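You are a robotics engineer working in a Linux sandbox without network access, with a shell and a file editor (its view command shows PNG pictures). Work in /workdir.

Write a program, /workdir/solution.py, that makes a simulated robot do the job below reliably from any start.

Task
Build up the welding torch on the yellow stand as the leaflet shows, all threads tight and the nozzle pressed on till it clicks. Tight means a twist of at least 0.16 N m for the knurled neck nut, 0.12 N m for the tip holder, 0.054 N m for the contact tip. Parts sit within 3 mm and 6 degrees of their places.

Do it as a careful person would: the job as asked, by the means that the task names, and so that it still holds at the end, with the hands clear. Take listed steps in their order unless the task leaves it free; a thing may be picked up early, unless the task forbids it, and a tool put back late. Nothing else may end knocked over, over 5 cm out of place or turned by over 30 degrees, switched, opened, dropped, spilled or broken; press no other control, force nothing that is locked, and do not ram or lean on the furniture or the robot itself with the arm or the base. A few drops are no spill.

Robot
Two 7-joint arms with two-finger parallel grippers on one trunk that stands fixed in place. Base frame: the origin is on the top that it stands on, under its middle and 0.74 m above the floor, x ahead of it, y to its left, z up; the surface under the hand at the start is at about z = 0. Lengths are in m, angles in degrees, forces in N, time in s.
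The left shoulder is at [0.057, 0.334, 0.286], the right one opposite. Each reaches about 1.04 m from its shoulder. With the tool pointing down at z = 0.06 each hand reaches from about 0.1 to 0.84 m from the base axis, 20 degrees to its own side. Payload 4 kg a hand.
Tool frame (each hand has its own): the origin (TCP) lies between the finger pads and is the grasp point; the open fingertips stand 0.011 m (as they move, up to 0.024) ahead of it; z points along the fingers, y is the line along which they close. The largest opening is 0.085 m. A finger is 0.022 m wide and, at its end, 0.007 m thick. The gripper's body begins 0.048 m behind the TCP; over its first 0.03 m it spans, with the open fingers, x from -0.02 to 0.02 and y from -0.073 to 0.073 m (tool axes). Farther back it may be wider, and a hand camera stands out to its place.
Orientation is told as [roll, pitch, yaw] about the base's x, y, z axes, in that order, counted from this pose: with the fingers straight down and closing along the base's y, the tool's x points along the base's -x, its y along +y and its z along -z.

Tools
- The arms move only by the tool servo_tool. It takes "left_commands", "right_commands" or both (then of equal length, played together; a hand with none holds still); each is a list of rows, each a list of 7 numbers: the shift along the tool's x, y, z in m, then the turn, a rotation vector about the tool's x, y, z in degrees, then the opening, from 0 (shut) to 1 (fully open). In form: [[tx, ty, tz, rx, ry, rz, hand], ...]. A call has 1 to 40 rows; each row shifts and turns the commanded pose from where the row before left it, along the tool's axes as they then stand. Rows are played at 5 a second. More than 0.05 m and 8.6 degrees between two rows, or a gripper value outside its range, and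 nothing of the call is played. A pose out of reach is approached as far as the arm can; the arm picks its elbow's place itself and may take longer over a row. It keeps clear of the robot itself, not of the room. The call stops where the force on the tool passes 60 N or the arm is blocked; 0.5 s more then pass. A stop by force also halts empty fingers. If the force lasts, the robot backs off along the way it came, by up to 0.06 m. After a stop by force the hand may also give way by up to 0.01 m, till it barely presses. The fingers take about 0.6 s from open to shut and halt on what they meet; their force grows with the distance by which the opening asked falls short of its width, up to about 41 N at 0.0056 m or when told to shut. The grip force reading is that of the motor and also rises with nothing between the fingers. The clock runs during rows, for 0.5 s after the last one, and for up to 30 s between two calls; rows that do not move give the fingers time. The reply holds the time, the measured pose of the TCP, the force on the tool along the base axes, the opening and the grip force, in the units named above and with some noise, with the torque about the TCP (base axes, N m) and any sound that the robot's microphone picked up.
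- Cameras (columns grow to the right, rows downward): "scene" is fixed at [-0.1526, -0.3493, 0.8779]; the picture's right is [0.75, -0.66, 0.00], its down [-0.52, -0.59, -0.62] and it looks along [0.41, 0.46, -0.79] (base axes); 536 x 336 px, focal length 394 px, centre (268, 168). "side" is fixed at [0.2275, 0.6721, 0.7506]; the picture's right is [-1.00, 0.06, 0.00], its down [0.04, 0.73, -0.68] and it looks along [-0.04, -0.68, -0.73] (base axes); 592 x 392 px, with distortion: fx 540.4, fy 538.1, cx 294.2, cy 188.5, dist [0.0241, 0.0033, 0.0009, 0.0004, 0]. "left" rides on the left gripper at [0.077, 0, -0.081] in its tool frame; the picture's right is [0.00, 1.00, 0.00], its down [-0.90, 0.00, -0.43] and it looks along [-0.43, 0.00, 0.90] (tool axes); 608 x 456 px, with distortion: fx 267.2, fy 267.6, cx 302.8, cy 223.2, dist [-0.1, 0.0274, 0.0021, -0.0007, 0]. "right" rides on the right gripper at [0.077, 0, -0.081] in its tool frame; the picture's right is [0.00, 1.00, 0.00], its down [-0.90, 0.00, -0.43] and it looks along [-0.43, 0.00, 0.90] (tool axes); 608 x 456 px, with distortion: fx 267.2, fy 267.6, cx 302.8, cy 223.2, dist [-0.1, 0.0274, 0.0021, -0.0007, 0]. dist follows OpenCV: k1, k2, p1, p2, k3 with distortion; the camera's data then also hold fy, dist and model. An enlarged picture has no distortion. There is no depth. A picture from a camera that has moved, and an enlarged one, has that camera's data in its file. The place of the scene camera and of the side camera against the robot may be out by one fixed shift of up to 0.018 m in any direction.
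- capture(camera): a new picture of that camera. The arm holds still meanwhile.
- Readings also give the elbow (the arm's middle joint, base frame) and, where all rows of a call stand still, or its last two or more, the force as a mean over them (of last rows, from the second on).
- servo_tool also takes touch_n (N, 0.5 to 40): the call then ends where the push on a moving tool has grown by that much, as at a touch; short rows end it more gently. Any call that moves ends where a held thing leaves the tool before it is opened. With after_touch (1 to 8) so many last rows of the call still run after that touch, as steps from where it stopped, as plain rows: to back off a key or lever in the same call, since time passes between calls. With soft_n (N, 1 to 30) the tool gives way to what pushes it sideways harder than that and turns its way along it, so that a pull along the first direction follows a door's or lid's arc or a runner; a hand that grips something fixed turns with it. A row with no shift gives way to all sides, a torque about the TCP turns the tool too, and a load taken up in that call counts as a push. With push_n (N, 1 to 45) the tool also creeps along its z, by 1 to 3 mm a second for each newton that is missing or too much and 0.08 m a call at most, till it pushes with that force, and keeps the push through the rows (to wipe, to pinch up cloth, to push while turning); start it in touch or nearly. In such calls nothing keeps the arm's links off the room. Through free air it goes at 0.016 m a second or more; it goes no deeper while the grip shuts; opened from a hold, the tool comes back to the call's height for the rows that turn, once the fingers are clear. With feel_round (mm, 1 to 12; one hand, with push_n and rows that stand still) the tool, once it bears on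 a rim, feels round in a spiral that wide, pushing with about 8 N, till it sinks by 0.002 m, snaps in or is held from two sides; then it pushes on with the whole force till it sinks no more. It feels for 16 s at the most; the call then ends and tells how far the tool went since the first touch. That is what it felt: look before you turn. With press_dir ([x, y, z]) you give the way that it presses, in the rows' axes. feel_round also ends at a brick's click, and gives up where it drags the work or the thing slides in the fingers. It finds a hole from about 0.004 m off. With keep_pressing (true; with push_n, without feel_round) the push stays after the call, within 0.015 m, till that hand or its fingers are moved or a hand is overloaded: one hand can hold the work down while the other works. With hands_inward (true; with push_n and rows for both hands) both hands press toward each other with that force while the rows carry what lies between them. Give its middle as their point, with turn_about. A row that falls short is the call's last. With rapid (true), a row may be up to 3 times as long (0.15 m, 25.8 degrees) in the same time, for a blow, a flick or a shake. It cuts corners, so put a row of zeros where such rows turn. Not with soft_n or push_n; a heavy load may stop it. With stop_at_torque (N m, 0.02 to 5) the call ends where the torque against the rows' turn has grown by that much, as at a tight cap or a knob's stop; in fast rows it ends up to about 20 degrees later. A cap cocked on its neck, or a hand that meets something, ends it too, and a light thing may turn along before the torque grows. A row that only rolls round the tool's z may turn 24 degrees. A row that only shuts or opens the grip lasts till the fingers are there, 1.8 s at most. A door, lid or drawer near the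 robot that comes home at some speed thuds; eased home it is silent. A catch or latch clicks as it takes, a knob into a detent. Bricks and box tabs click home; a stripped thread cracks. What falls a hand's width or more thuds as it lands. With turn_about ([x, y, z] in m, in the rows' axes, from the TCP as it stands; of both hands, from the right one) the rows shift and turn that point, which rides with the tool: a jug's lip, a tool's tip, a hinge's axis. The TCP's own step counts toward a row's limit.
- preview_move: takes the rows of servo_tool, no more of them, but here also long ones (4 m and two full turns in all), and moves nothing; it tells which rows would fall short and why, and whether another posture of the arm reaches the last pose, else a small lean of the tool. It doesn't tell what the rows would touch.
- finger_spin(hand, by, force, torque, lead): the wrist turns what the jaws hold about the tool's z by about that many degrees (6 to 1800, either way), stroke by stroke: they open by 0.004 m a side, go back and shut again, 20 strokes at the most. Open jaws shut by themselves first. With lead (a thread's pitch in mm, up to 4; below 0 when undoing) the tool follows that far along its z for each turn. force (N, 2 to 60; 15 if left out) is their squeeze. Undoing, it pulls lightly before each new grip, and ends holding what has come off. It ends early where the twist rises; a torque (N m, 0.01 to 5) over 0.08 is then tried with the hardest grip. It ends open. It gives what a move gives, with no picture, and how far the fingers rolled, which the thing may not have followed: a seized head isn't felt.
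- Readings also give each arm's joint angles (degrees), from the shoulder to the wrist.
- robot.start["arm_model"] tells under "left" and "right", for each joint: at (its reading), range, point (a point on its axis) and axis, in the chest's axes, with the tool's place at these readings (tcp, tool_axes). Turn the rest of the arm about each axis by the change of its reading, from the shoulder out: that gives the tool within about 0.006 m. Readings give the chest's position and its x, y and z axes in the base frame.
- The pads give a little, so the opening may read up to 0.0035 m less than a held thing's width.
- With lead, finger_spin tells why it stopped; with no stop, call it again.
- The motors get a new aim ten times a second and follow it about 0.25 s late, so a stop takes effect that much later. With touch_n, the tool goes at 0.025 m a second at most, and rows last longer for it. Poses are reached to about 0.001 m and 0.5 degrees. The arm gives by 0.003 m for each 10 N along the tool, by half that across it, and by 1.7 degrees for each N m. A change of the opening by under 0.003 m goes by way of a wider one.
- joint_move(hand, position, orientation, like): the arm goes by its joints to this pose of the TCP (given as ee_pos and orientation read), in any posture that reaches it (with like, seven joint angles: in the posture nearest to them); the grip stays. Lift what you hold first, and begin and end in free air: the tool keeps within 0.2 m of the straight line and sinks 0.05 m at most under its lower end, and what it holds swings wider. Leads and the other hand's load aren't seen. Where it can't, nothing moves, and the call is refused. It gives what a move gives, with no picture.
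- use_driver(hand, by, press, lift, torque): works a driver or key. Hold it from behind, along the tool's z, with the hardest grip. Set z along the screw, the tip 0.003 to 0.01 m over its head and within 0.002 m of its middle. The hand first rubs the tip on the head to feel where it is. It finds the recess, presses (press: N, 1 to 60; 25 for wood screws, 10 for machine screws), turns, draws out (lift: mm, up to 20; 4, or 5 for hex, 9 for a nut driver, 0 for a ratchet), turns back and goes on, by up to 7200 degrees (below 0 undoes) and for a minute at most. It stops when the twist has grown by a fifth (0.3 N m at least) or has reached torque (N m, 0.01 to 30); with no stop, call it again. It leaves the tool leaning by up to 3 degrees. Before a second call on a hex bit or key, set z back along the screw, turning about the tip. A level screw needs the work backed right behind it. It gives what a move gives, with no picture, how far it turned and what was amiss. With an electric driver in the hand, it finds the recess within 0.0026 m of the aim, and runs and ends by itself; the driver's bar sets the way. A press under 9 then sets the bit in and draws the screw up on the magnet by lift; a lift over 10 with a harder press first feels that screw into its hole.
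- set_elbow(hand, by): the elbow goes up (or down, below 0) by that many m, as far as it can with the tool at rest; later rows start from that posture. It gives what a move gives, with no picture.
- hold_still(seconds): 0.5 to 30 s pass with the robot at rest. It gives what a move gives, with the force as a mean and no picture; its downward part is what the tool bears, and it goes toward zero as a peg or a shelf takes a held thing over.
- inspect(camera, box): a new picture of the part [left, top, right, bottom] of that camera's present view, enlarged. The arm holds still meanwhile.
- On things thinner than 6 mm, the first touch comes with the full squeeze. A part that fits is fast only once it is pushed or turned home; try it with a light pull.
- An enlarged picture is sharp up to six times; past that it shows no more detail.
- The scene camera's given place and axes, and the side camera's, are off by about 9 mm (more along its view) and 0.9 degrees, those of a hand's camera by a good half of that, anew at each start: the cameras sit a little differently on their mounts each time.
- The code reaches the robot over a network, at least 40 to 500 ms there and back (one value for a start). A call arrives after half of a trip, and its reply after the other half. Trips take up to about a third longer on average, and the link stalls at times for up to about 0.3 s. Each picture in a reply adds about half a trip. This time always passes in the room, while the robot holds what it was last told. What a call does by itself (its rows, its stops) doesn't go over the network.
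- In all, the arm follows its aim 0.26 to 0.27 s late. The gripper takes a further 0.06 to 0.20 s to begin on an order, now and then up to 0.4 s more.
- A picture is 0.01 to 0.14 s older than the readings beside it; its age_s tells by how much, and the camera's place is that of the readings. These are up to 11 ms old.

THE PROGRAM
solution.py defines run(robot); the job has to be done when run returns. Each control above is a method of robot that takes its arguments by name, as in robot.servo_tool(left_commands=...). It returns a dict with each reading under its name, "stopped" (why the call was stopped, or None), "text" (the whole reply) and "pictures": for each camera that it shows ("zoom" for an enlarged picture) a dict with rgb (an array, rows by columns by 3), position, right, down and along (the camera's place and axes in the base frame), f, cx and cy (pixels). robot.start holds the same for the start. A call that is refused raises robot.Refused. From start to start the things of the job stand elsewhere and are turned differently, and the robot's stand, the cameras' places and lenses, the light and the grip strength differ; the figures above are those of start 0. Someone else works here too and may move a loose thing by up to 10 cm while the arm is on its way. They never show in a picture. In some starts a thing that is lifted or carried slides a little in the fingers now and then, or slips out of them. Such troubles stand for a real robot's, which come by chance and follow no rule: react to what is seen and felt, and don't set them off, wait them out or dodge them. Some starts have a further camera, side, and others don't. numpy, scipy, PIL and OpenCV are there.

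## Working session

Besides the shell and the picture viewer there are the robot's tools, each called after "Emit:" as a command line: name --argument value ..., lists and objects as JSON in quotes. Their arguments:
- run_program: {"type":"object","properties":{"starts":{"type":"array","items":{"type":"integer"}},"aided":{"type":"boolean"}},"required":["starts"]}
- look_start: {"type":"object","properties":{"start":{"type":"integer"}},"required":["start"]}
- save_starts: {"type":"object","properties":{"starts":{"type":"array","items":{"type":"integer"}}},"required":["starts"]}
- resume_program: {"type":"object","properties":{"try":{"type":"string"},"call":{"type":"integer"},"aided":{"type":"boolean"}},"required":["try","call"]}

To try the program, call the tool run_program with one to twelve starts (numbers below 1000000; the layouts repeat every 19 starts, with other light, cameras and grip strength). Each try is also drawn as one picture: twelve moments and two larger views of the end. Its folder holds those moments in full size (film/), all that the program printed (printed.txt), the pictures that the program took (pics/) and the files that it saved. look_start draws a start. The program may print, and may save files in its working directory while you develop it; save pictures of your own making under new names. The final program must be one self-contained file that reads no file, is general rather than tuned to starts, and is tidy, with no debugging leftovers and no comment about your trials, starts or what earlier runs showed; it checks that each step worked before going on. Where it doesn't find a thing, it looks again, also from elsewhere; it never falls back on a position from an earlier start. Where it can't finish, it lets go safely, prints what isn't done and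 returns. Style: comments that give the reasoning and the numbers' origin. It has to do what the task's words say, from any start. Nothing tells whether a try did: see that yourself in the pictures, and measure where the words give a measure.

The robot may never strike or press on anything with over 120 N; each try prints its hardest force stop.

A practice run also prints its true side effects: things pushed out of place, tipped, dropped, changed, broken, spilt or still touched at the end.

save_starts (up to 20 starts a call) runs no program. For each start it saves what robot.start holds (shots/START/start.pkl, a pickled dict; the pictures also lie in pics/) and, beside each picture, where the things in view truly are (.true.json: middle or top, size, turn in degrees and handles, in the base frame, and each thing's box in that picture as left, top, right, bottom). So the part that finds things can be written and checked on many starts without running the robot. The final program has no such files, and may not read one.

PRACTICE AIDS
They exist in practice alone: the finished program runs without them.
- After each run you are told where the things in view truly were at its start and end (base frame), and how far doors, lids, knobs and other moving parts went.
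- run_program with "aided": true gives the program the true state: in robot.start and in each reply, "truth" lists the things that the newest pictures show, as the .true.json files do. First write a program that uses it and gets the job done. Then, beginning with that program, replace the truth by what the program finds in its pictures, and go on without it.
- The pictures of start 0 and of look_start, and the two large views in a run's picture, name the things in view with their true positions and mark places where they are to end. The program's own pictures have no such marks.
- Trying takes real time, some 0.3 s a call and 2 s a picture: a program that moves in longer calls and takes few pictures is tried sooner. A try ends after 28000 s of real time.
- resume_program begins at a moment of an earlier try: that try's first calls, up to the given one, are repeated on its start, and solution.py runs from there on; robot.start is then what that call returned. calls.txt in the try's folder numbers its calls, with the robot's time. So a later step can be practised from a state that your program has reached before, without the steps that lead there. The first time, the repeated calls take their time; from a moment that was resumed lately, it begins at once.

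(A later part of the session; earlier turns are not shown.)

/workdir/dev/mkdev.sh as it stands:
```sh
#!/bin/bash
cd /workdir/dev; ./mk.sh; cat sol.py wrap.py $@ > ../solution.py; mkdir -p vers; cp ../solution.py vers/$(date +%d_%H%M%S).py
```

```bash
cd /workdir/dev; sed -i 's/^_SEED=.*/_SEED=11; _P=0.5/' drop.py; ./mkdev.sh drop.py; tail -22 ../solution.py | grep _SEED
```

```text
    _RNG=np.random.default_rng(int(abs(robot.start['left_ee_pos'][0])*1e4+abs(robot.start['right_ee_pos'][1])*1e7)+_SEED)
_SEED=11; _P=0.5
```

Emit:
run_program --starts '[152,139,140,141,142,143,144,145,146,147,150,151]' --aided true

```text
start 152: the program ran to its end; ended at 1147 s after 418 calls; force stops 0; side effects: none; picture: runs/037_start152/film.png
truly, at the start (base frame, m): torch neck middle [0.256, -0.318, 0.065], turned -115.0 degrees; insulator middle [0.236, 0.143, 0.007], turned -139.0 degrees; gas diffuser middle [0.259, 0.243, 0.007], turned 4.0 degrees; knurled neck nut middle [0.28, -0.098, 0.01], turned 39.0 degrees; tip holder middle [0.207, -0.145, 0.014], turned -62.0 degrees; contact tip middle [0.191, -0.076, 0.026], turned 65.0 degrees; gas nozzle middle [0.206, 0.286, 0.034], turned -100.0 degrees; leaflet middle [0.537, 0.029, 0.133], turned -108.0 degrees; nylon block middle [0.269, -0.291, 0.012], turned -115.0 degrees
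truly, at the end (base frame, m): torch neck middle [0.19, -0.04, 0.138], turned -93.0 degrees; insulator middle [0.19, -0.04, 0.179], turned -172.0 degrees; gas diffuser middle [0.19, -0.04, 0.205], turned 18.0 degrees; knurled neck nut middle [0.19, -0.04, 0.098], turned 23.0 degrees; tip holder middle [0.19, -0.04, 0.2], turned 12.0 degrees; contact tip middle [0.19, -0.04, 0.224], turned 101.0 degrees; gas nozzle middle [0.191, -0.04, 0.208], turned -70.0 degrees
The torch is built up.
real 1798 cpu 123 sim 1147.1 calls 419

start 139: the program did not end by itself; ended at 562 s after 247 calls; force stops 0; side effects: none; picture: runs/037_start139/film.png
truly, at the start (base frame, m): torch neck middle [0.229, -0.475, 0.065], turned -97.0 degrees; insulator middle [0.323, 0.284, 0.007], turned 74.0 degrees; gas diffuser middle [0.205, -0.265, 0.007], turned 13.0 degrees; knurled neck nut middle [0.367, -0.223, 0.01], turned 35.0 degrees; tip holder middle [0.309, -0.228, 0.014], turned 22.0 degrees; contact tip middle [0.343, -0.276, 0.016], turned -50.0 degrees; gas nozzle middle [0.104, 0.239, 0.034], turned 82.0 degrees; leaflet middle [0.592, -0.109, 0.133], turned -69.0 degrees; nylon block middle [0.233, -0.445, 0.012], turned -97.0 degrees
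truly, at the end (base frame, m): torch neck middle [0.24, -0.14, 0.138], turned -91.0 degrees; insulator middle [0.427, 0.51, 0.003], turned -127.0 degrees; gas diffuser middle [0.205, -0.265, 0.007], turned 13.0 degrees; knurled neck nut middle [0.24, -0.14, 0.098], turned 146.0 degrees; tip holder middle [0.309, -0.228, 0.014], turned 22.0 degrees; contact tip middle [0.343, -0.276, 0.016], turned -50.0 degrees; gas nozzle middle [0.104, 0.239, 0.034], turned 82.0 degrees

start 140: the program ran to its end; ended at 1164 s after 491 calls; force stops 0; side effects: none; picture: runs/037_start140/film.png
truly, at the start (base frame, m): torch neck middle [0.312, -0.41, 0.065], turned -111.0 degrees; insulator middle [0.119, 0.111, 0.007], turned 124.0 degrees; gas diffuser middle [0.332, 0.087, 0.007], turned -103.0 degrees; knurled neck nut middle [0.166, 0.044, 0.01], turned 57.0 degrees; tip holder middle [0.137, -0.016, 0.014], turned -49.0 degrees; contact tip middle [0.247, -0.233, 0.016], turned -126.0 degrees; gas nozzle middle [0.262, 0.123, 0.034], turned -17.0 degrees; leaflet middle [0.548, -0.058, 0.133], turned -109.0 degrees; nylon block middle [0.323, -0.382, 0.012], turned -111.0 degrees
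truly, at the end (base frame, m): torch neck middle [0.24, -0.14, 0.138], turned 88.0 degrees; insulator middle [0.24, -0.14, 0.179], turned 112.0 degrees; gas diffuser middle [0.24, -0.14, 0.205], turned 142.0 degrees; knurled neck nut middle [0.24, -0.14, 0.098], turned 59.0 degrees; tip holder middle [0.24, -0.14, 0.2], turned -91.0 degrees; contact tip middle [0.24, -0.14, 0.224], turned 66.0 degrees; gas nozzle middle [0.24, -0.14, 0.208], turned 138.0 degrees
The torch is built up.
real 1781 cpu 117 sim 1163.5 calls 492

start 141: the program ran to its end; ended at 1229 s after 443 calls; force stops 0; side effects: none; picture: runs/037_start141/film.png
truly, at the start (base frame, m): torch neck middle [0.833, -0.207, 0.065], turned -36.0 degrees; insulator middle [0.222, -0.121, 0.007], turned 156.0 degrees; gas diffuser middle [0.387, -0.068, 0.007], turned 127.0 degrees; knurled neck nut middle [0.689, -0.152, 0.01], turned -157.0 degrees; tip holder middle [0.565, 0.003, 0.014], turned -130.0 degrees; contact tip middle [0.608, -0.004, 0.016], turned -96.0 degrees; gas nozzle middle [0.294, -0.056, 0.034], turned -132.0 degrees; leaflet middle [0.579, 0.178, 0.133], turned 1.0 degrees
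truly, at the end (base frame, m): torch neck middle [0.54, -0.11, 0.138], turned 178.0 degrees; insulator middle [0.54, -0.11, 0.179], turned -140.0 degrees; gas diffuser middle [0.54, -0.11, 0.205], turned -119.0 degrees; knurled neck nut middle [0.54, -0.11, 0.098], turned -142.0 degrees; tip holder middle [0.54, -0.11, 0.2], turned -155.0 degrees; contact tip middle [0.54, -0.11, 0.224], turned -108.0 degrees; gas nozzle middle [0.541, -0.11, 0.209], turned 55.0 degrees
The torch is built up.
real 1831 cpu 106 sim 1228.8 calls 444

start 142: the program ran to its end; ended at 1563 s after 567 calls; force stops 0; side effects: none; picture: runs/037_start142/film.png
truly, at the start (base frame, m): torch neck middle [0.835, -0.113, 0.065], turned -1.0 degrees; insulator middle [0.342, -0.008, 0.007], turned 158.0 degrees; gas diffuser middle [0.386, -0.313, 0.007], turned 79.0 degrees; knurled neck nut middle [0.297, -0.099, 0.01], turned -63.0 degrees; tip holder middle [0.606, -0.191, 0.014], turned 106.0 degrees; contact tip middle [0.852, -0.066, 0.005], turned 32.0 degrees; gas nozzle middle [0.208, -0.03, 0.034], turned 176.0 degrees; leaflet middle [0.451, 0.198, 0.133], turned -7.0 degrees
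truly, at the end (base frame, m): torch neck middle [0.54, -0.11, 0.138], turned -2.0 degrees; insulator middle [0.541, -0.11, 0.179], turned -47.0 degrees; gas diffuser middle [0.54, -0.11, 0.205], turned 145.0 degrees; knurled neck nut middle [0.54, -0.11, 0.098], turned 0.0 degrees; tip holder middle [0.54, -0.11, 0.2], turned 86.0 degrees; contact tip middle [0.54, -0.11, 0.224], turned 101.0 degrees; gas nozzle middle [0.54, -0.109, 0.208], turned 136.0 degrees; leaflet middle [0.444, 0.204, 0.133], turned -6.0 degrees
The gas diffuser: the fingers closed to 0 mm, which is not its width.
The torch is built up.
real 2387 cpu 259 sim 1562.5 calls 568

start 143: the program ran to its end; ended at 1009 s after 391 calls; force stops 0; side effects: none; picture: runs/037_start143/film.png
truly, at the start (base frame, m): torch neck middle [0.713, -0.175, 0.065], turned -9.0 degrees; insulator middle [0.052, -0.091, 0.007], turned -121.0 degrees; gas diffuser middle [0.537, -0.067, 0.007], turned 106.0 degrees; knurled neck nut middle [0.154, -0.213, 0.01], turned 23.0 degrees; tip holder middle [0.757, -0.251, 0.014], turned -90.0 degrees; contact tip middle [0.512, -0.051, 0.005], turned -127.0 degrees; gas nozzle middle [0.247, -0.094, 0.034], turned 162.0 degrees; leaflet middle [0.422, 0.238, 0.133], turned -17.0 degrees; nylon block middle [0.684, -0.17, 0.012], turned -9.0 degrees
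truly, at the end (base frame, m): torch neck middle [0.44, -0.11, 0.138], turned -2.0 degrees; insulator middle [0.44, -0.11, 0.179], turned -3.0 degrees; gas diffuser middle [0.441, -0.11, 0.205], turned 87.0 degrees; knurled neck nut middle [0.44, -0.11, 0.098], turned 119.0 degrees; tip holder middle [0.44, -0.11, 0.2], turned 27.0 degrees; contact tip middle [0.44, -0.11, 0.224], turned -55.0 degrees; gas nozzle middle [0.44, -0.11, 0.208], turned 45.0 degrees; leaflet middle [0.422, 0.238, 0.133], turned -17.0 degrees
The gas nozzle: there is no free way for the right arm.
The gas nozzle: it did not click.
The torch is built up.
real 1504 cpu 97 sim 1009.4 calls 392

start 144: the program ran to its end; ended at 1235 s after 483 calls; force stops 0; side effects: none; picture: runs/037_start144/film.png
truly, at the start (base frame, m): torch neck middle [0.839, -0.009, 0.065], turned -33.0 degrees; insulator middle [0.239, -0.037, 0.007], turned 95.0 degrees; gas diffuser middle [0.387, 0.034, 0.007], turned 24.0 degrees; knurled neck nut middle [0.745, -0.116, 0.01], turned 22.0 degrees; tip holder middle [0.358, -0.076, 0.014], turned 127.0 degrees; contact tip middle [0.633, -0.064, 0.016], turned -2.0 degrees; gas nozzle middle [0.074, -0.07, 0.034], turned -21.0 degrees; leaflet middle [0.457, 0.193, 0.133], turned 2.0 degrees
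truly, at the end (base frame, m): torch neck middle [0.54, -0.11, 0.138], turned -2.0 degrees; insulator middle [0.54, -0.11, 0.179], turned 74.0 degrees; gas diffuser middle [0.54, -0.11, 0.205], turned 15.0 degrees; knurled neck nut middle [0.54, -0.11, 0.098], turned 27.0 degrees; tip holder middle [0.54, -0.11, 0.2], turned 83.0 degrees; contact tip middle [0.54, -0.11, 0.224], turned -9.0 degrees; gas nozzle middle [0.541, -0.11, 0.208], turned 64.0 degrees; leaflet middle [0.457, 0.193, 0.133], turned 2.0 degrees
The torch neck: it catches on its way down.
The torch is built up.
real 1873 cpu 126 sim 1235.3 calls 484

start 145: the program ran to its end; ended at 1298 s after 442 calls; force stops 0; side effects: none; picture: runs/037_start145/film.png
truly, at the start (base frame, m): torch neck middle [0.213, -0.487, 0.065], turned -115.0 degrees; insulator middle [0.342, 0.026, 0.007], turned -74.0 degrees; gas diffuser middle [0.098, 0.145, 0.007], turned 27.0 degrees; knurled neck nut middle [0.185, 0.257, 0.01], turned -110.0 degrees; tip holder middle [0.244, -0.325, 0.014], turned -70.0 degrees; contact tip middle [0.167, -0.3, 0.016], turned 40.0 degrees; gas nozzle middle [0.216, 0.119, 0.034], turned 8.0 degrees; leaflet middle [0.482, -0.247, 0.133], turned -79.0 degrees; nylon block middle [0.226, -0.46, 0.012], turned -115.0 degrees
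truly, at the end (base frame, m): torch neck middle [0.24, -0.14, 0.138], turned -92.0 degrees; insulator middle [0.24, -0.14, 0.179], turned -54.0 degrees; gas diffuser middle [0.24, -0.14, 0.205], turned -70.0 degrees; knurled neck nut middle [0.24, -0.14, 0.098], turned -97.0 degrees; tip holder middle [0.24, -0.14, 0.2], turned -19.0 degrees; contact tip middle [0.24, -0.14, 0.224], turned 59.0 degrees; gas nozzle middle [0.24, -0.14, 0.208], turned -101.0 degrees
The gas nozzle: it did not click.
The torch is built up.
real 1778 cpu 101 sim 1297.8 calls 443

start 146: the program ran to its end; ended at 1433 s after 476 calls; force stops 0; side effects: none; picture: runs/037_start146/film.png
truly, at the start (base frame, m): torch neck middle [0.722, -0.056, 0.065], turned 11.0 degrees; insulator middle [0.259, -0.119, 0.007], turned -32.0 degrees; gas diffuser middle [0.293, -0.004, 0.007], turned -17.0 degrees; knurled neck nut middle [0.172, -0.165, 0.01], turned -135.0 degrees; tip holder middle [0.539, -0.27, 0.014], turned 104.0 degrees; contact tip middle [0.825, -0.078, 0.016], turned -102.0 degrees; gas nozzle middle [0.211, -0.25, 0.034], turned -21.0 degrees; leaflet middle [0.531, 0.192, 0.133], turned 11.0 degrees
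truly, at the end (base frame, m): torch neck middle [0.44, -0.11, 0.138], turned -2.0 degrees; insulator middle [0.44, -0.11, 0.179], turned 71.0 degrees; gas diffuser middle [0.44, -0.11, 0.205], turned -119.0 degrees; knurled neck nut middle [0.44, -0.11, 0.098], turned -71.0 degrees; tip holder middle [0.44, -0.11, 0.2], turned 76.0 degrees; contact tip middle [0.44, -0.11, 0.224], turned 89.0 degrees; gas nozzle middle [0.439, -0.11, 0.208], turned -135.0 degrees; leaflet middle [0.531, 0.192, 0.133], turned 11.0 degrees
The tip holder: the fingers closed to 0 mm, which is not its width.
The torch is built up.
real 2072 cpu 174 sim 1432.9 calls 477

start 147: the program ran to its end; ended at 1241 s after 493 calls; force stops 0; side effects: none; picture: runs/037_start147/film.png
truly, at the start (base frame, m): torch neck middle [0.885, -0.151, 0.065], turned 22.0 degrees; insulator middle [0.399, -0.139, 0.007], turned -7.0 degrees; gas diffuser middle [0.573, -0.015, 0.007], turned 73.0 degrees; knurled neck nut middle [0.736, -0.087, 0.01], turned -160.0 degrees; tip holder middle [0.44, -0.064, 0.014], turned -161.0 degrees; contact tip middle [0.864, -0.201, 0.016], turned 38.0 degrees; gas nozzle middle [0.267, -0.173, 0.034], turned 93.0 degrees; leaflet middle [0.532, 0.238, 0.133], turned 5.0 degrees
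truly, at the end (base frame, m): torch neck middle [0.54, -0.11, 0.138], turned -2.0 degrees; insulator middle [0.54, -0.11, 0.179], turned -92.0 degrees; gas diffuser middle [0.54, -0.11, 0.205], turned 124.0 degrees; knurled neck nut middle [0.54, -0.11, 0.098], turned -80.0 degrees; tip holder middle [0.54, -0.11, 0.2], turned 162.0 degrees; contact tip middle [0.54, -0.11, 0.224], turned 73.0 degrees; gas nozzle middle [0.541, -0.11, 0.208], turned 116.0 degrees; leaflet middle [0.532, 0.238, 0.133], turned 5.0 degrees
The torch is built up.
real 1903 cpu 150 sim 1241.4 calls 494

start 150: the program ran to its end; ended at 1006 s after 387 calls; force stops 0; side effects: none; picture: runs/037_start150/film.png
truly, at the start (base frame, m): torch neck middle [0.334, 0.268, 0.065], turned 153.0 degrees; insulator middle [0.553, 0.203, 0.007], turned -50.0 degrees; gas diffuser middle [0.665, 0.313, 0.007], turned -169.0 degrees; knurled neck nut middle [0.824, 0.159, 0.01], turned -19.0 degrees; tip holder middle [0.4, 0.105, 0.014], turned 132.0 degrees; contact tip middle [0.417, 0.043, 0.016], turned -86.0 degrees; gas nozzle middle [0.7, 0.066, 0.034], turned 85.0 degrees; nylon block middle [0.361, 0.255, 0.012], turned 153.0 degrees; leaflet middle [0.663, -0.145, 0.133], turned 177.0 degrees
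truly, at the end (base frame, m): torch neck middle [0.56, 0.11, 0.138], turned 178.0 degrees; insulator middle [0.56, 0.11, 0.179], turned -56.0 degrees; gas diffuser middle [0.56, 0.11, 0.205], turned 155.0 degrees; knurled neck nut middle [0.56, 0.11, 0.098], turned -75.0 degrees; tip holder middle [0.56, 0.11, 0.2], turned -109.0 degrees; contact tip middle [0.56, 0.11, 0.224], turned -83.0 degrees; gas nozzle middle [0.561, 0.11, 0.208], turned -61.0 degrees
The torch is built up.
real 1480 cpu 105 sim 1006.1 calls 388

start 151: the program ran to its end; ended at 1664 s after 504 calls; force stops 0; side effects: none; picture: runs/037_start151/film.png
truly, at the start (base frame, m): torch neck middle [0.885, -0.194, 0.065], turned 6.0 degrees; insulator middle [0.308, -0.204, 0.007], turned -165.0 degrees; gas diffuser middle [0.105, -0.097, 0.007], turned 23.0 degrees; knurled neck nut middle [0.67, -0.009, 0.01], turned 75.0 degrees; tip holder middle [0.63, -0.085, 0.014], turned -78.0 degrees; contact tip middle [0.918, -0.027, 0.016], turned 124.0 degrees; gas nozzle middle [0.339, -0.111, 0.034], turned -90.0 degrees; leaflet middle [0.65, 0.163, 0.133], turned 9.0 degrees
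truly, at the end (base frame, m): torch neck middle [0.54, -0.11, 0.138], turned -3.0 degrees; insulator middle [0.54, -0.11, 0.179], turned -48.0 degrees; gas diffuser middle [0.105, -0.097, 0.007], turned 23.0 degrees; knurled neck nut middle [0.54, -0.11, 0.098], turned -169.0 degrees; tip holder middle [0.54, -0.11, 0.2], turned 101.0 degrees; contact tip middle [0.918, -0.027, 0.016], turned 124.0 degrees; gas nozzle middle [0.339, -0.111, 0.034], turned -90.0 degrees
The gas diffuser: it does not stay where it was seen.
The gas diffuser: no hand can get at it.
The gas diffuser: no hand can get at it.
The gas diffuser: no hand can get at it.
The gas diffuser: no hand can get at it.
The gas diffuser: no hand can get at it.
The gas diffuser: no hand can get at it.
The gas diffuser: no hand can get at it.
The gas diffuser: no hand can get at it.
The gas diffuser: no hand can get at it.
Giving up: the gas diffuser will not go on. Not done: gas diffuser, contact tip, gas nozzle
real 2542 cpu 600 sim 1664.4 calls 505
```

```bash
cd /workdir/runs; ls 037_start139; tail -22 037_start139/log.txt | cut -c1-200; tail -3 037_start139/calls.txt | cut -c1-300; cat 037_start139/printed.txt | tail -5; echo ======; grep -n "diffuser" 037_start151/log.txt | cut -c1-190 | head -50
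```

```text
calls.txt
film
film.png
log.txt
pics
printed.txt
solution.py
   #161 t352 servo l [0.2451, -0.1332, 0.1856] F [0.0, -0.3, -0.2] T [0.02, 0.0, 0.01] w 0.037 row 6: TOUCH
   #164 t357 servo l [0.2461, -0.1321, 0.1854] F [-0.3, 0.0, 1.0] T [-0.02, 0.03, 0.05] w 0.037 row 3: TOUCH
   #168 t372 servo l [0.2451, -0.131, 0.1192] F [0.1, 0.1, 0.8] T [-0.01, 0.0, 0.06] w 0.0371 row 21: TOUCH
 #172 t375 meas nut le+ri OK s0.80 sh0.90 c0.11 alt0.00 [ 0.24   -0.1396  0.1032] tilt1.4 err [-0.   0.4  1.2] T0 1.1s
STROKES left lean -20 z 0.1198 arc 195
   #202 t482 servo l [0.2509, -0.1406, 0.1167] F [1.1, -1.0, -0.4] T [-0.03, -0.01, -0.12] w 0.0376 row 37: the torque grew by the amount asked
The knurled neck nut has borne a twist of 0.22 N m.
 #213 t496 meas nut le+ri OK s0.72 sh0.86 c0.31 alt0.00 [ 0.2402 -0.139   0.0978] tilt0.7 err [ 0.2  1.  -0.2] T0 1.1s
The knurled neck nut is on.
PLAN insulator right lean 0 [0.3235 0.2838 0.0303] q [ 67.  65.  49.   0.  66. -84.] open 0.031 way 1.00 place 0
 #219 t525 reco insulator ri OK s0.65 sh1.00 c0.89 alt0.46 [0.3226 0.2836 0.007 ] tilt0.0 err [-0.4 -0.4  0. ] T0 0.2s
   #224 t539 servo r [0.2386, -0.1394, 0.2523] F [0.3, -1.0, 0.8] T [0.02, -0.03, -0.01] w 0.0 heard: thud, thud
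The DROP insulator way [0.2386, -0.1394, 0.2523]
The insulator: it slipped out of the fingers.
 #228 t542 meas insulator ri+si NO s0.22 sh0.95 c0.00 alt0.00 [ 0.2399 -0.1399  0.1708] tilt0.5 err [-187.1 -649.9  167.8] T152 1.2s
 #231 t547 meas insulator ri+si NO s0.16 sh0.90 c0.00 alt0.00 [ 0.2402 -0.1405  0.1714] tilt0.4 err [-186.8 -650.5  168.4] T152 1.2s
 #233 t547 meas insulator ri+si NO s0.12 sh1.00 c0.00 alt0.00 [ 0.2394 -0.1398  0.1926] tilt0.1 err [-187.6 -649.8  189.6] T152 1.0s
 #242 t559 reco block ri OK s0.92 sh1.00 c0.85 alt0.00 [ 0.2333 -0.4461  0.012 ] tilt0.0 err [ 0.3 -1.1  0. ] T0 0.3s
 #243 t559 reco insulator le NO s0.47 sh1.00 c0.64 alt0.45 [0.4286 0.5196 0.0118] tilt106.0 err [1.6 9.6 8.8] T152 0.4s
 #244 t559 reco insulator ri NO s0.20 sh0.29 c0.00 alt0.00 [ 0.7529 -0.3086  0.007 ] tilt0.0 err [ 325.9 -818.6    4. ] T152 0.4s
 #245 t559 reco insulator si NO s0.40 sh1.00 c0.62 alt0.44 [0.4257 0.5141 0.007 ] tilt0.0 err [-1.3  4.1  4. ] T152 0.4s
 #246 t559 reco insulator ri NO s0.00 sh0.00 c0.00 alt0.00 [ 0.6276 -0.3126  0.007 ] tilt0.0 err [ 200.6 -822.6    4. ] T152 0.3s
245 560.7 s inspect
246 561.2 s inspect
247 561.6 s inspect
======
17: #50 t84 reco diffuser le OK s0.48 sh0.37 c0.95 alt0.36 [0.5869 0.0664 0.007 ] tilt0.0 err [481.9 163.4   0. ] T0 0.3s
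140:PLAN gas diffuser NONE
141: #425 t1070 reco diffuser ri NO s0.50 sh0.24 c0.75 alt0.27 [0.5791 0.0618 0.0095] tilt90.0 err [474.1 158.8   2.5] T0 0.2s
142: #427 t1070 reco diffuser ri NO s0.32 sh0.40 c0.89 alt0.29 [0.7164 0.0836 0.0095] tilt90.0 err [611.4 180.6   2.5] T0 0.2s
143: #428 t1070 reco diffuser ri NO s0.48 sh0.12 c0.16 alt0.00 [0.5025 0.0537 0.007 ] tilt0.0 err [397.5 150.7   0. ] T0 0.2s
144: #433 t1090 reco diffuser le NO s0.32 sh0.82 c0.84 alt0.00 [0.589  0.0611 0.0095] tilt90.0 err [484.  158.1   2.5] T0 0.2s
145: #435 t1090 reco diffuser le NO s0.24 sh0.34 c0.91 alt0.17 [0.3777 0.1148 0.0095] tilt90.0 err [272.7 211.8   2.5] T0 0.3s
146: #436 t1090 reco diffuser le NO s0.35 sh0.73 c0.82 alt0.30 [0.6476 0.0708 0.0095] tilt90.0 err [542.6 167.8   2.5] T0 0.2s
147: #437 t1090 reco diffuser le NO s0.04 sh0.25 c0.58 alt0.00 [0.8924 0.129  0.0095] tilt90.0 err [787.4 226.    2.5] T0 0.2s
148: #438 t1090 reco diffuser le NO s0.56 sh0.19 c0.18 alt0.36 [0.7532 0.0984 0.007 ] tilt0.0 err [648.2 195.4   0. ] T0 0.2s
149: #439 t1090 reco diffuser le NO s0.25 sh0.81 c0.91 alt0.21 [0.729  0.0841 0.0095] tilt90.0 err [624.  181.1   2.5] T0 0.3s
150: #440 t1090 reco diffuser le NO s0.44 sh0.33 c0.30 alt0.19 [0.6808 0.0875 0.0095] tilt90.0 err [575.8 184.5   2.5] T0 0.2s
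151: #441 t1090 reco diffuser le NO s0.30 sh0.81 c0.93 alt0.24 [0.5516 0.055  0.0095] tilt90.0 err [446.6 152.    2.5] T0 0.2s
153: #450 t1105 reco diffuser le OK s0.61 sh0.29 c0.81 alt0.53 [0.7334 0.093  0.0095] tilt90.0 err [628.4 190.    2.5] T0 0.3s
154: #452 t1114 reco diffuser ri OK s0.65 sh0.36 c0.13 alt0.00 [0.7377 0.0956 0.0095] tilt90.0 err [632.7 192.6   2.5] T0 0.2s
155:PLAN gas diffuser NONE
156: #454 t1134 reco diffuser ri NO s0.00 sh0.00 c0.00 alt0.00 [0.7401 0.11   0.007 ] tilt0.0 err [635.1 207.    0. ] T0 0.1s
157: #456 t1134 reco diffuser ri OK s0.63 sh0.41 c0.93 alt0.00 [0.7132 0.0831 0.0095] tilt90.0 err [608.2 180.1   2.5] T0 0.2s
158:PLAN gas diffuser NONE
159: #458 t1159 reco diffuser ri OK s0.61 sh0.46 c0.97 alt0.33 [0.7144 0.0825 0.0095] tilt90.0 err [609.4 179.5   2.5] T0 0.2s
160:PLAN gas diffuser NONE
162: #466 t1202 reco diffuser ri OK s0.72 sh0.35 c0.98 alt0.30 [0.7125 0.085  0.0095] tilt90.0 err [607.5 182.    2.5] T0 0.1s
163:PLAN gas diffuser NONE
165: #474 t1244 reco diffuser ri OK s0.75 sh0.30 c0.94 alt0.31 [0.7155 0.0875 0.0095] tilt90.0 err [610.5 184.5   2.5] T0 0.1s
166:The gas diffuser: it does not stay where it was seen.
167:PLAN gas diffuser NONE
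168: #477 t1268 reco diffuser ri OK s0.75 sh0.30 c0.95 alt0.31 [0.7143 0.0875 0.0095] tilt90.0 err [609.3 184.5   2.5] T0 0.2s
169:PLAN gas diffuser NONE
170:The gas diffuser: no hand can get at it.
171:PLAN gas diffuser NONE
172: #480 t1313 reco diffuser ri OK s0.75 sh0.30 c0.94 alt0.34 [0.7155 0.0874 0.0095] tilt90.0 err [610.5 184.4   2.5] T0 0.2s
173:PLAN gas diffuser NONE
174:The gas diffuser: no hand can get at it.
175:PLAN gas diffuser NONE
176: #483 t1356 reco diffuser ri OK s0.75 sh0.30 c0.96 alt0.33 [0.7117 0.0874 0.0095] tilt90.0 err [606.7 184.4   2.5] T0 0.1s
177:PLAN gas diffuser NONE
178:The gas diffuser: no hand can get at it.
179:PLAN gas diffuser NONE
180: #486 t1404 reco diffuser ri OK s0.75 sh0.30 c0.97 alt0.32 [0.7111 0.0872 0.0095] tilt90.0 err [606.1 184.2   2.5] T0 0.1s
181:PLAN gas diffuser NONE
182:The gas diffuser: no hand can get at it.
183:PLAN gas diffuser NONE
184: #489 t1450 reco diffuser ri OK s0.75 sh0.30 c0.97 alt0.33 [0.7117 0.087  0.0095] tilt90.0 err [606.7 184.    2.5] T0 0.1s
185:PLAN gas diffuser NONE
186:The gas diffuser: no hand can get at it.
187:PLAN gas diffuser NONE
188: #492 t1496 reco diffuser ri OK s0.75 sh0.30 c0.98 alt0.32 [0.7103 0.0868 0.0095] tilt90.0 err [605.3 183.8   2.5] T0 0.1s
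189:PLAN gas diffuser NONE
190:The gas diffuser: no hand can get at it.
191:PLAN gas diffuser NONE
```

View /workdir/runs/037_start139/film.png

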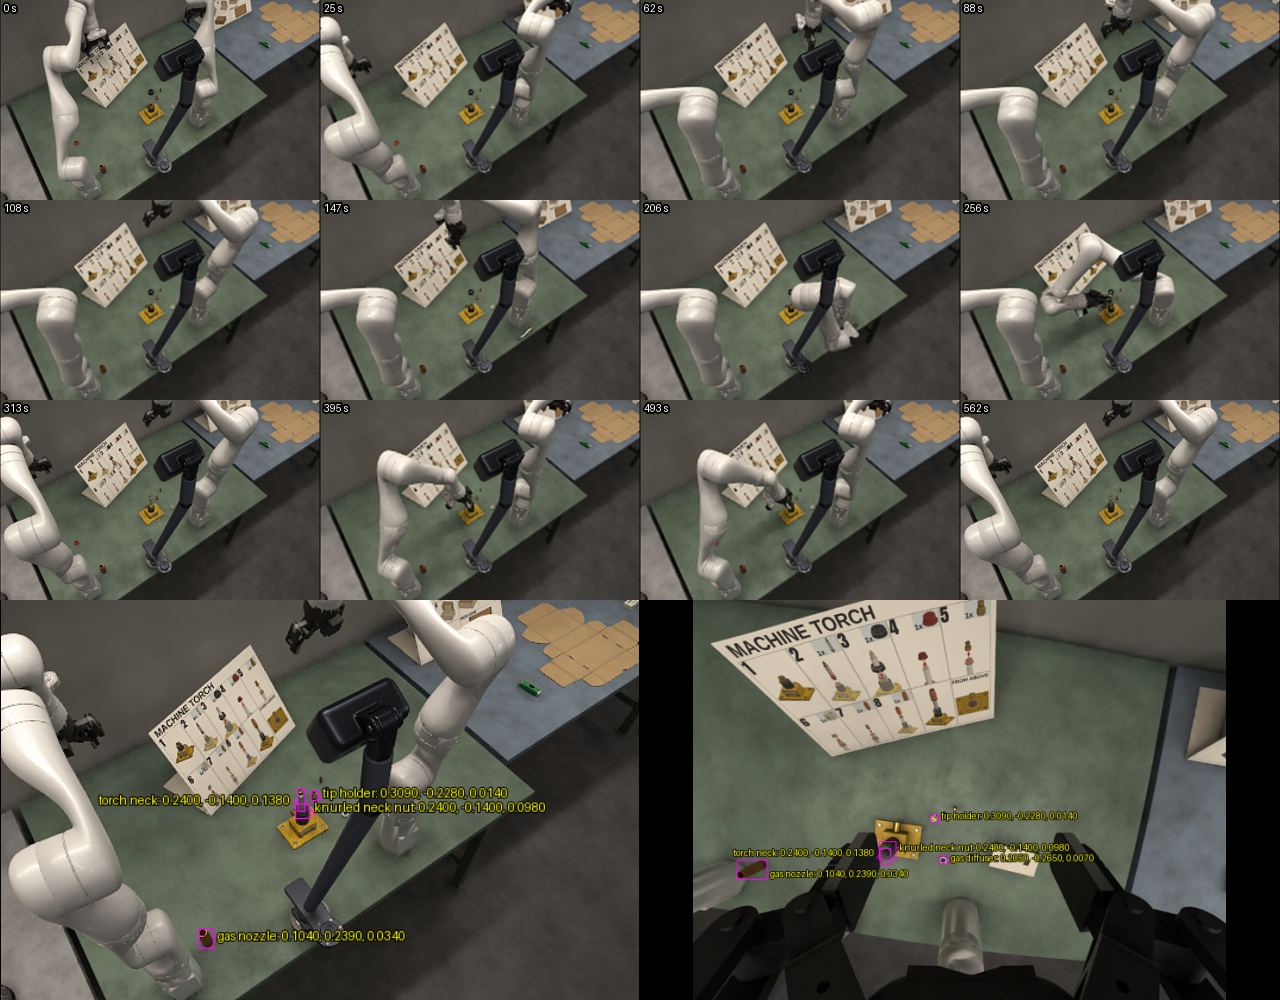

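```bash
cd /workdir/runs/037_start139; ls pics | tail -16; cat pics/247*.json | head -c 900; echo; cat printed.txt; free -m; dmesg 2>/dev/null | tail -5; cat /sys/fs/cgroup/memory.max /sys/fs/cgroup/memory.events 2>/dev/null; cd /workdir/dev; cat src/30_view*
```

```text
278_scene.json
278_scene.png
279_side.json
279_side.png
280_zoom.json
280_zoom.png
281_zoom.json
281_zoom.png
282_zoom.json
282_zoom.png
283_zoom.json
283_zoom.png
284_zoom.json
284_zoom.png
285_zoom.json
285_zoom.png

               total        used        free      shared  buff/cache   available
Mem:            3984         392        3313          13         516        3591
Swap:              0           0           0
# ---------------------------------------------------------------- pictures

CLEAR_EDGE = 0.05   # relative change a pixel; the bench's mottling and the grain stay near 0.01
DIRECTIONS = 8      # edge directions that the coarse search tells apart


class Camera:
    """A camera; mount is its true pose in the axes that the robot tells for it."""

    def __init__(self, robot, name):
        self.robot, self.name, self.mount, self.calibrated = robot, name, Pose(), False
        self.first = View(robot.start["pictures"][name], self)

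    def told(self):
        """Its present pose, as the robot tells it."""
        picture = self.robot.start["pictures"][self.name]
        axes = np.column_stack([picture["right"], picture["down"], picture["along"]])
        return Pose(picture["position"], Rotation.from_matrix(axes).as_matrix())

    def window(self, point, span):
        """The box that shows span to all sides of the point, or None if that is out of view."""
        pose, size = self.told() @ self.mount, self.first.size
        centre = self.first.pixels(point, pose)
        if not self.first.inside(centre, 8):
            return None
        depth = max((point - pose.p) @ pose.axis - span / 2, MM)
        share = 2 * span * self.first.focal[1] / size[1] / depth
        half = size / 2 * np.clip(share, 1 / 6, 1)   # an enlargement is sharp up to six times
        centre = np.clip(centre, half, size - half)
        return [round(v) for v in (*(centre - half), *(centre + half))]

    def outlook(self, solid, screens):
        """The share of the solid's edges, beyond a quarter, that it would see, over the distance."""
        eye, middle = self.told().p, solid.pose(solid.shape.middle)
        if not self.window(middle, 0):
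            return 0
        share = unscreened(solid.pose(solid.shape.edges(solid.back(eye))[0]), eye, screens).mean()
        return (share - 0.25) / norm(eye - middle)

    def capture(self):
        return View(self.robot.capture(camera=self.name)["pictures"][self.name], self)

    def zoom(self, box):
        return View(self.robot.inspect(camera=self.name, box=box)["pictures"]["zoom"], self)


class View:
    """A picture, its camera, and the solids (screens) that may hide things in it."""

    def __init__(self, picture, camera):
        self.rgb, self.camera, self.screens = picture["rgb"], camera, []
        self.size, self.told = np.array(self.rgb.shape[1::-1]), camera.told()
        self.focal = np.array([picture["f"], picture.get("fy", picture["f"])], float)
        self.centre = np.array([picture["cx"], picture["cy"]]) - 0.5   # from corners to indices
        self.dist = np.array(picture.get("dist", np.zeros(5)), float)
        smooth = cv2.GaussianBlur(np.float32(self.rgb), (0, 0), 0.8)
        red, green, blue = cv2.split(np.log(smooth + 8))   # 8 keeps the grain in the dark small
        self.colours = cv2.merge([(red + green) / 2, 2 * green - red - blue, red - blue])
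        # For edges a change of hue counts three times, since shade and gleam have little of it.
        grey = smooth.mean(axis=2)
        self.vivid = 3 * smooth - 2 * grey[..., None]
        self.level = np.sqrt(3) * (cv2.blur(grey, (15, 15)) + 20)

    @property
    def pose(self):
        return self.told @ self.camera.mount

    def pixels(self, points, pose=None):
        """Where points of the base frame show; those out of the lens's field land far off."""
        local = (pose or self.pose).inv()(points)
        xy = local[..., :2] / np.maximum(local[..., 2:], 1e-3)
        if self.dist.any():
            k1, k2, p1, p2, k3 = self.dist
            x, y = np.moveaxis(np.clip(xy, -2, 2), -1, 0)
            r2 = np.minimum(x * x + y * y, 3)
            skew = np.stack([2 * p1 * x * y + p2 * (r2 + 2 * x * x),
                             2 * p2 * x * y + p1 * (r2 + 2 * y * y)], axis=-1)
            xy = xy * (1 + k1 * r2 + k2 * r2 ** 2 + k3 * r2 ** 3)[..., None] + skew
        return xy * self.focal + self.centre

    def on_level(self, pixels, z):
        """Where the rays of these pixels meet the level z."""
        xy = (np.reshape(pixels, (-1, 1, 2)) - self.centre) / self.focal
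        xy = cv2.undistortPoints(xy, np.eye(3), self.dist)[:, 0]
        rays = np.c_[xy, np.ones(len(xy))] @ self.pose.R.T
        return self.pose.p + rays * (z - self.pose.p[2]) / np.minimum(rays[:, 2:], -1e-3)

    def inside(self, pixels, border):
        return np.all((pixels >= border) & (pixels < self.size - 1 - border), axis=-1)

    def shows(self, points):
        """Which of the points are in the picture and behind no screen."""
        return self.inside(self.pixels(points), 4) & unscreened(points, self.pose.p, self.screens)

    def scale(self, point):
        """Pixels to the metre at this point."""
        return self.focal[0] / max((point - self.pose.p) @ self.pose.axis, 0.01)

    def coloured(self, bounds):
        return cv2.inRange(self.colours, *bounds) > 0

    def outline(self, solids):
        """The mask of the pixels that the solids cover."""
        mask = np.zeros(self.rgb.shape[:2], np.uint8)
        for solid in solids:
            for body in solid.shape.bodies:
                corners = solid.pose(body)
                corners = corners[(corners - self.pose.p) @ self.pose.axis > 0.01]
                if len(corners):
                    corners = np.int32(np.clip(self.pixels(corners), -5000, 5000) * 8)
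                    cv2.fillConvexPoly(mask, cv2.convexHull(corners), 1, shift=3)
        return mask > 0

    def patches(self, mask, shape):
        """The places of the patches in the mask that could be the shape, with their misfit in size."""
        count, _, stats, centres = cv2.connectedComponentsWithStats(np.uint8(mask))
        if count < 2:
            return []
        spots = self.on_level(centres[1:], shape.middle[2])
        areas = stats[1:, cv2.CC_STAT_AREA] / np.array([self.scale(s) for s in spots]) ** 2
        # Seen whole, a thing covers about the square of its radius; much of it may be hidden.
        excess = np.log(areas / shape.radius ** 2)
        return [(abs(more - 0.5), spot) for more, spot in zip(excess, spots) if -3.5 < more < 1.8]

    def edge_maps(self, shrink, bounds):
        """For each direction, how clearly such an edge runs near each pixel of a smaller copy.

        Edges that border on the given colour count three times as much as others.
        """
        vivid, level, tint = (cv2.resize(image, None, fx=shrink, fy=shrink, interpolation=cv2.INTER_AREA)
                              for image in (self.vivid, self.level, np.float32(self.coloured(bounds))))
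        weight = np.clip(cv2.dilate(3 * tint, np.ones((3, 3))), 1 / 3, 1)
        dx, dy = (cv2.Sobel(vivid, -1, *order) / (8 * level[..., None]) for order in ((1, 0), (0, 1)))
        whole = np.sum(dx * dx + dy * dy, axis=2) + 1e-9
        maps = []
        for a in np.arange(DIRECTIONS) * np.pi / DIRECTIONS:
            across = np.sum((dx * np.cos(a) + dy * np.sin(a)) ** 2, axis=2)
            clear = np.tanh(np.sqrt(across) / CLEAR_EDGE) ** 2 * (across / whole) ** 3
            maps.append(np.float32(clear * weight))
        return maps


def unscreened(points, eye, screens):
    shown = np.ones(len(points), bool)
    for screen in screens:
        shown &= ~screen.shape.hides(screen.back(points), screen.back(eye))
    return shown


def sample(image, pixels):
    u, v = np.moveaxis(np.float32(pixels), -1, 0)
    return cv2.remap(image, u, v, cv2.INTER_LINEAR, borderMode=cv2.BORDER_REPLICATE)


class Edges:
    """The edges that a shape should show in a view, and the search for them in the picture."""

    def __init__(self, view, shape, pose, screened=True):
        points, stretches = shape.edges(pose.inv()(view.pose.p))
        keep = view.shows(pose(points)) if screened else np.ones(len(points), bool)
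        # A point counts by the length of its stretch as the camera sees it.
        lengths = norm(np.cross(stretches, unit(pose.inv()(view.pose.p) - points)), axis=1)
        self.weights, self.share = lengths[keep] / lengths.mean(), lengths[keep].sum() / lengths.sum()
        self.view, self.points, self.at = view, points[keep], view.pixels(pose(points[keep]))
        along = unit(view.pixels(pose(self.points + stretches[keep] / 10)) - self.at)
        self.normals = along[:, ::-1] * [1, -1]

    def match(self, reach):
        """Finds for each point the likeliest true edge within reach (pixels), and its merit."""
        offsets = np.arange(-reach - 0.5, reach + 0.75, 0.5)
        step = self.normals[:, None]
        at = self.at[:, None] + offsets[:, None] * step
        change = sample(self.view.vivid, at + step) - sample(self.view.vivid, at - step)
        strength = norm(change, axis=-1) / (2 * sample(self.view.level, at))
        before, here, after = strength[:, :-2], strength[:, 1:-1], strength[:, 2:]
        offsets = offsets[1:-1]
        merit = np.tanh(2 * here / CLEAR_EDGE) ** 2 * ((here >= before) & (here > after))
        best = np.arange(len(at)), (merit * np.exp(-(offsets / reach) ** 2)).argmax(axis=1)
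        bulge = np.maximum(2 * here[best] - before[best] - after[best], 1e-6)
        peak = offsets[best[1]] + np.clip(0.25 * (after[best] - before[best]) / bulge, -0.25, 0.25)
        self.found, self.merit = self.at + peak[:, None] * self.normals, merit[best]
        self.reach = reach

    def misses(self, pose):
        """How far (pixels) each point lies from its true edge, with the shape so placed."""
        return np.sum((self.view.pixels(pose(self.points)) - self.found) * self.normals, axis=1)


def sweep(views, thing, poses, offsets):
    """Tries each pose at each offset; gives the poses at their best offsets, best first."""
    centre, scores = offsets.mean(axis=0), np.zeros((len(poses), len(offsets)))
    for view in views:
        shrink = min(1, 1 / (thing.grain * view.scale(poses[0](thing.shape.middle) + centre)))
        maps = view.edge_maps(shrink, thing.colour)
        for pose, score in zip(poses, scores):
            edges = Edges(view, thing.shape, pose.moved(centre), screened=False)
            some = np.searchsorted(edges.weights.cumsum(), np.arange(0.5, 80) / 80 * len(edges.weights))
            ways = np.round(np.arctan2(*edges.normals[some].T[::-1]) / np.pi * DIRECTIONS) % DIRECTIONS
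            at = view.pixels(pose(edges.points[some])[:, None] + offsets)
            inside, at = view.inside(at, 0), (at + 0.5) * shrink - 0.5
            score += sum((sample(maps[int(way)], at[ways == way]) * inside[ways == way]).sum(axis=0)
                         for way in np.unique(ways)) / len(ways)
    return [poses[k].moved(offsets[scores[k].argmax()]) for k in np.argsort(-scores.max(axis=1))]


# How far a fit may be expected to shift (mm) and turn a thing along and about x, y and z.
ON_THE_GROUND = (10, 10, 0, 0, 0, 20)
SEEMINGLY = (10, 10, 10, 1, 1, 20)      # takes up the error of a camera not yet calibrated
MOUNT_PLAY = (4, 4, 4, 0.6, 0.6, 0.6)   # as the robot's description gives it


@dataclass
class Fit:
    pose: Pose
    seen: list              # the edges, as they were found in each view
    support: float = 0.0    # the share of the edges in view that the pictures bear out
    share: float = 0.0      # the share of the edges that are in view
    tint: float = 0.0       # the share of its matt area that has the right colour

    @property
    def form(self):
        return self.support * min(1, self.share / 0.3)

    @property
    def merit(self):
        return self.form * min(1, self.tint / 0.12) + 0.08 * self.tint


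def fit(views, thing, pose, play=ON_THE_GROUND, axes=np.eye(3)):
    """Lays the thing's edges on those of the pictures, searching ever more narrowly.

    The thing moves about its middle, along the given axes.
    """
    frame = Pose(pose(thing.shape.middle), axes)
    inner, state, ways = frame.inv() @ pose, np.zeros(6), np.eye(6)

    def placed(state):
        return frame.nudged(state * play) @ inner

    def misses(state):
        # Gleam falsifies a thing's size, so a calibrated camera has no say in its distance.
        moved = placed(state)
        shift = moved(thing.shape.middle) - pose(thing.shape.middle)
        rays = [unit(frame.p - edges.view.pose.p) * edges.view.camera.calibrated for edges in seen]
        return np.concatenate([edges.misses(moved.moved(-ray * (ray @ shift))) / edges.reach
                               for edges, ray in zip(seen, rays)])

    for width in np.geomspace(2 * thing.grain, 0.25 * MM, 6):
        seen = [edges for view in views if len((edges := Edges(view, thing.shape, pose)).points)]
        if not seen:
            return Fit(pose, seen)
        for edges in seen:
            edges.match(max(1.5, width * edges.view.scale(frame.p)))
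        merit, miss = np.concatenate([edges.merit * edges.weights for edges in seen]), misses(state)
        slopes = np.column_stack([(misses(state + 1e-4 * d) - miss) / 1e-4 for d in ways])
        for _ in range(4):
            # Least squares in which a point counts the less, the farther it lies off.
            weighted = slopes.T * (4 * merit / (1 + (3 * miss) ** 2))
            step = np.linalg.solve(weighted @ slopes + ways, weighted @ miss + state)
            state, miss = state - step, miss - slopes @ step
        pose = placed(state)
    support = merit @ np.exp(-miss ** 2) / sum(edges.weights.sum() for edges in seen)
    area = seen[0].view.outline([Solid(thing.shape, pose)])
    tint = seen[0].view.coloured(thing.colour)[area].sum() / max(area.sum() * thing.shape.matt.mean(), 1)
    return Fit(pose, seen, support, max(edges.share for edges in seen), min(tint, 1))


def reconcile(seen, pose, play):
    """Moves a thing, and the cameras on their mounts, till the edges seen of it all agree.

    Gives the thing's pose and the median distance by which the edges still miss.
    """
    cameras = list(dict.fromkeys(edges.view.camera for edges in seen))
    plays = np.array([play] + [MOUNT_PLAY] * len(cameras))

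    def placed(state):
        steps = state.reshape(-1, 6) * plays
        for camera, step in zip(cameras, steps[1:]):
            camera.mount, camera.calibrated = Pose().nudged(step), True
        return pose.nudged(steps[0])

    def misses(state):
        at = placed(state)
        return np.concatenate([e.misses(at) * e.merit / e.view.scale(at.p) for e in seen])

    # An edge is found to about 0.2 mm.
    state = least_squares(lambda state: np.r_[misses(state) / (0.2 * MM), state],
                          np.zeros(plays.size), loss="soft_l1").x
    return placed(state), np.median(np.abs(misses(state)))
cat: 'pics/247*.json': No such file or directory
```

```bash
cd /workdir/runs/037_start139; for i in 281 282 283 284 285; do cat pics/${i}_zoom.json | tr -d ' \n' | cut -c1-330; echo; done; ls -la --time-style=full-iso log.txt pics/285_zoom.png film.png calls.txt ../037_start151/film.png ../037_start150/film.png ../037_start150/log.txt; grep -A4 ^CAL log.txt; cd /workdir/dev; python - <<'E'
import cv2,numpy as np
ims=[cv2.resize(cv2.imread(f'/workdir/runs/037_start139/pics/{i}_zoom.png'),(400,300)) for i in (281,283,284,285)]
cv2.imwrite('m.png',np.hstack(ims))
E
```

```text
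{"position":[0.4356,0.2763,0.5941],"right":[-0.1363,-0.9907,-0.004],"down":[-0.9862,0.1354,0.0951],"along":[-0.0936,0.0168,-0.9954],"f":1534.3,"cx":888.9,"cy":265.4,"age_s":0.106}

{"position":[0.438,-0.2765,0.5935],"right":[0.1385,-0.9904,-0.0003],"down":[-0.9855,-0.1379,0.0992],"along":[-0.0983,-0.0135,-0.9951],"f":1382.4,"cx":68.8,"cy":1139.4,"age_s":0.086}

{"position":[0.058,-1.0124,1.1509],"right":[0.9771,-0.2128,0.0],"down":[-0.1602,-0.7358,-0.6579],"along":[0.14,0.6429,-0.7531],"f":3206.9,"cx":240.6,"cy":889.9,"age_s":0.09}

{"position":[0.438,-0.2765,0.5935],"right":[0.1386,-0.9904,-0.0003],"down":[-0.9854,-0.1379,0.0992],"along":[-0.0983,-0.0135,-0.9951],"f":1471.6,"cx":65.7,"cy":871.9,"age_s":0.082}

{"position":[0.4356,0.2763,0.5941],"right":[-0.1363,-0.9907,-0.004],"down":[-0.9862,0.1353,0.0951],"along":[-0.0936,0.0169,-0.9954],"f":1106.2,"cx":-566.3,"cy":73.3,"age_s":0.102}

-rw-r--r-- 1 agent agent 1387331 1970-01-01 00:00:00.000000000 +0000 ../037_start150/film.png
-rw-r--r-- 1 agent agent   12172 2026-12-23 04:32:09.542581813 +0000 ../037_start150/log.txt
-rw-r--r-- 1 agent agent 1342217 1970-01-01 00:00:00.000000000 +0000 ../037_start151/film.png
-rw-r--r-- 1 agent agent    5236 1970-01-01 00:00:00.000000000 +0000 calls.txt
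-rw-r--r-- 1 agent agent 1469069 1970-01-01 00:00:00.000000000 +0000 film.png
-rw-r--r-- 1 agent agent    8218 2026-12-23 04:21:07.274610106 +0000 log.txt
-rw-r--r-- 1 agent agent  311374 1970-01-01 00:00:00.000000000 +0000 pics/285_zoom.png
CAL [ 0.24 -0.14  0.  ] -90.01 
    left [-6.3  1.6  1.3] [ 0.23 -0.17  0.37] 
    right [-3.6  4.7  1.2] [-0.01 -0.14 -0.1 ] 
    scene [-1.1  6.2 -3.4] [ 0.41 -0.48  0.07] 
    side [ 2.3  9.2 -1.8] [ 0.84  0.08 -0.35]
```

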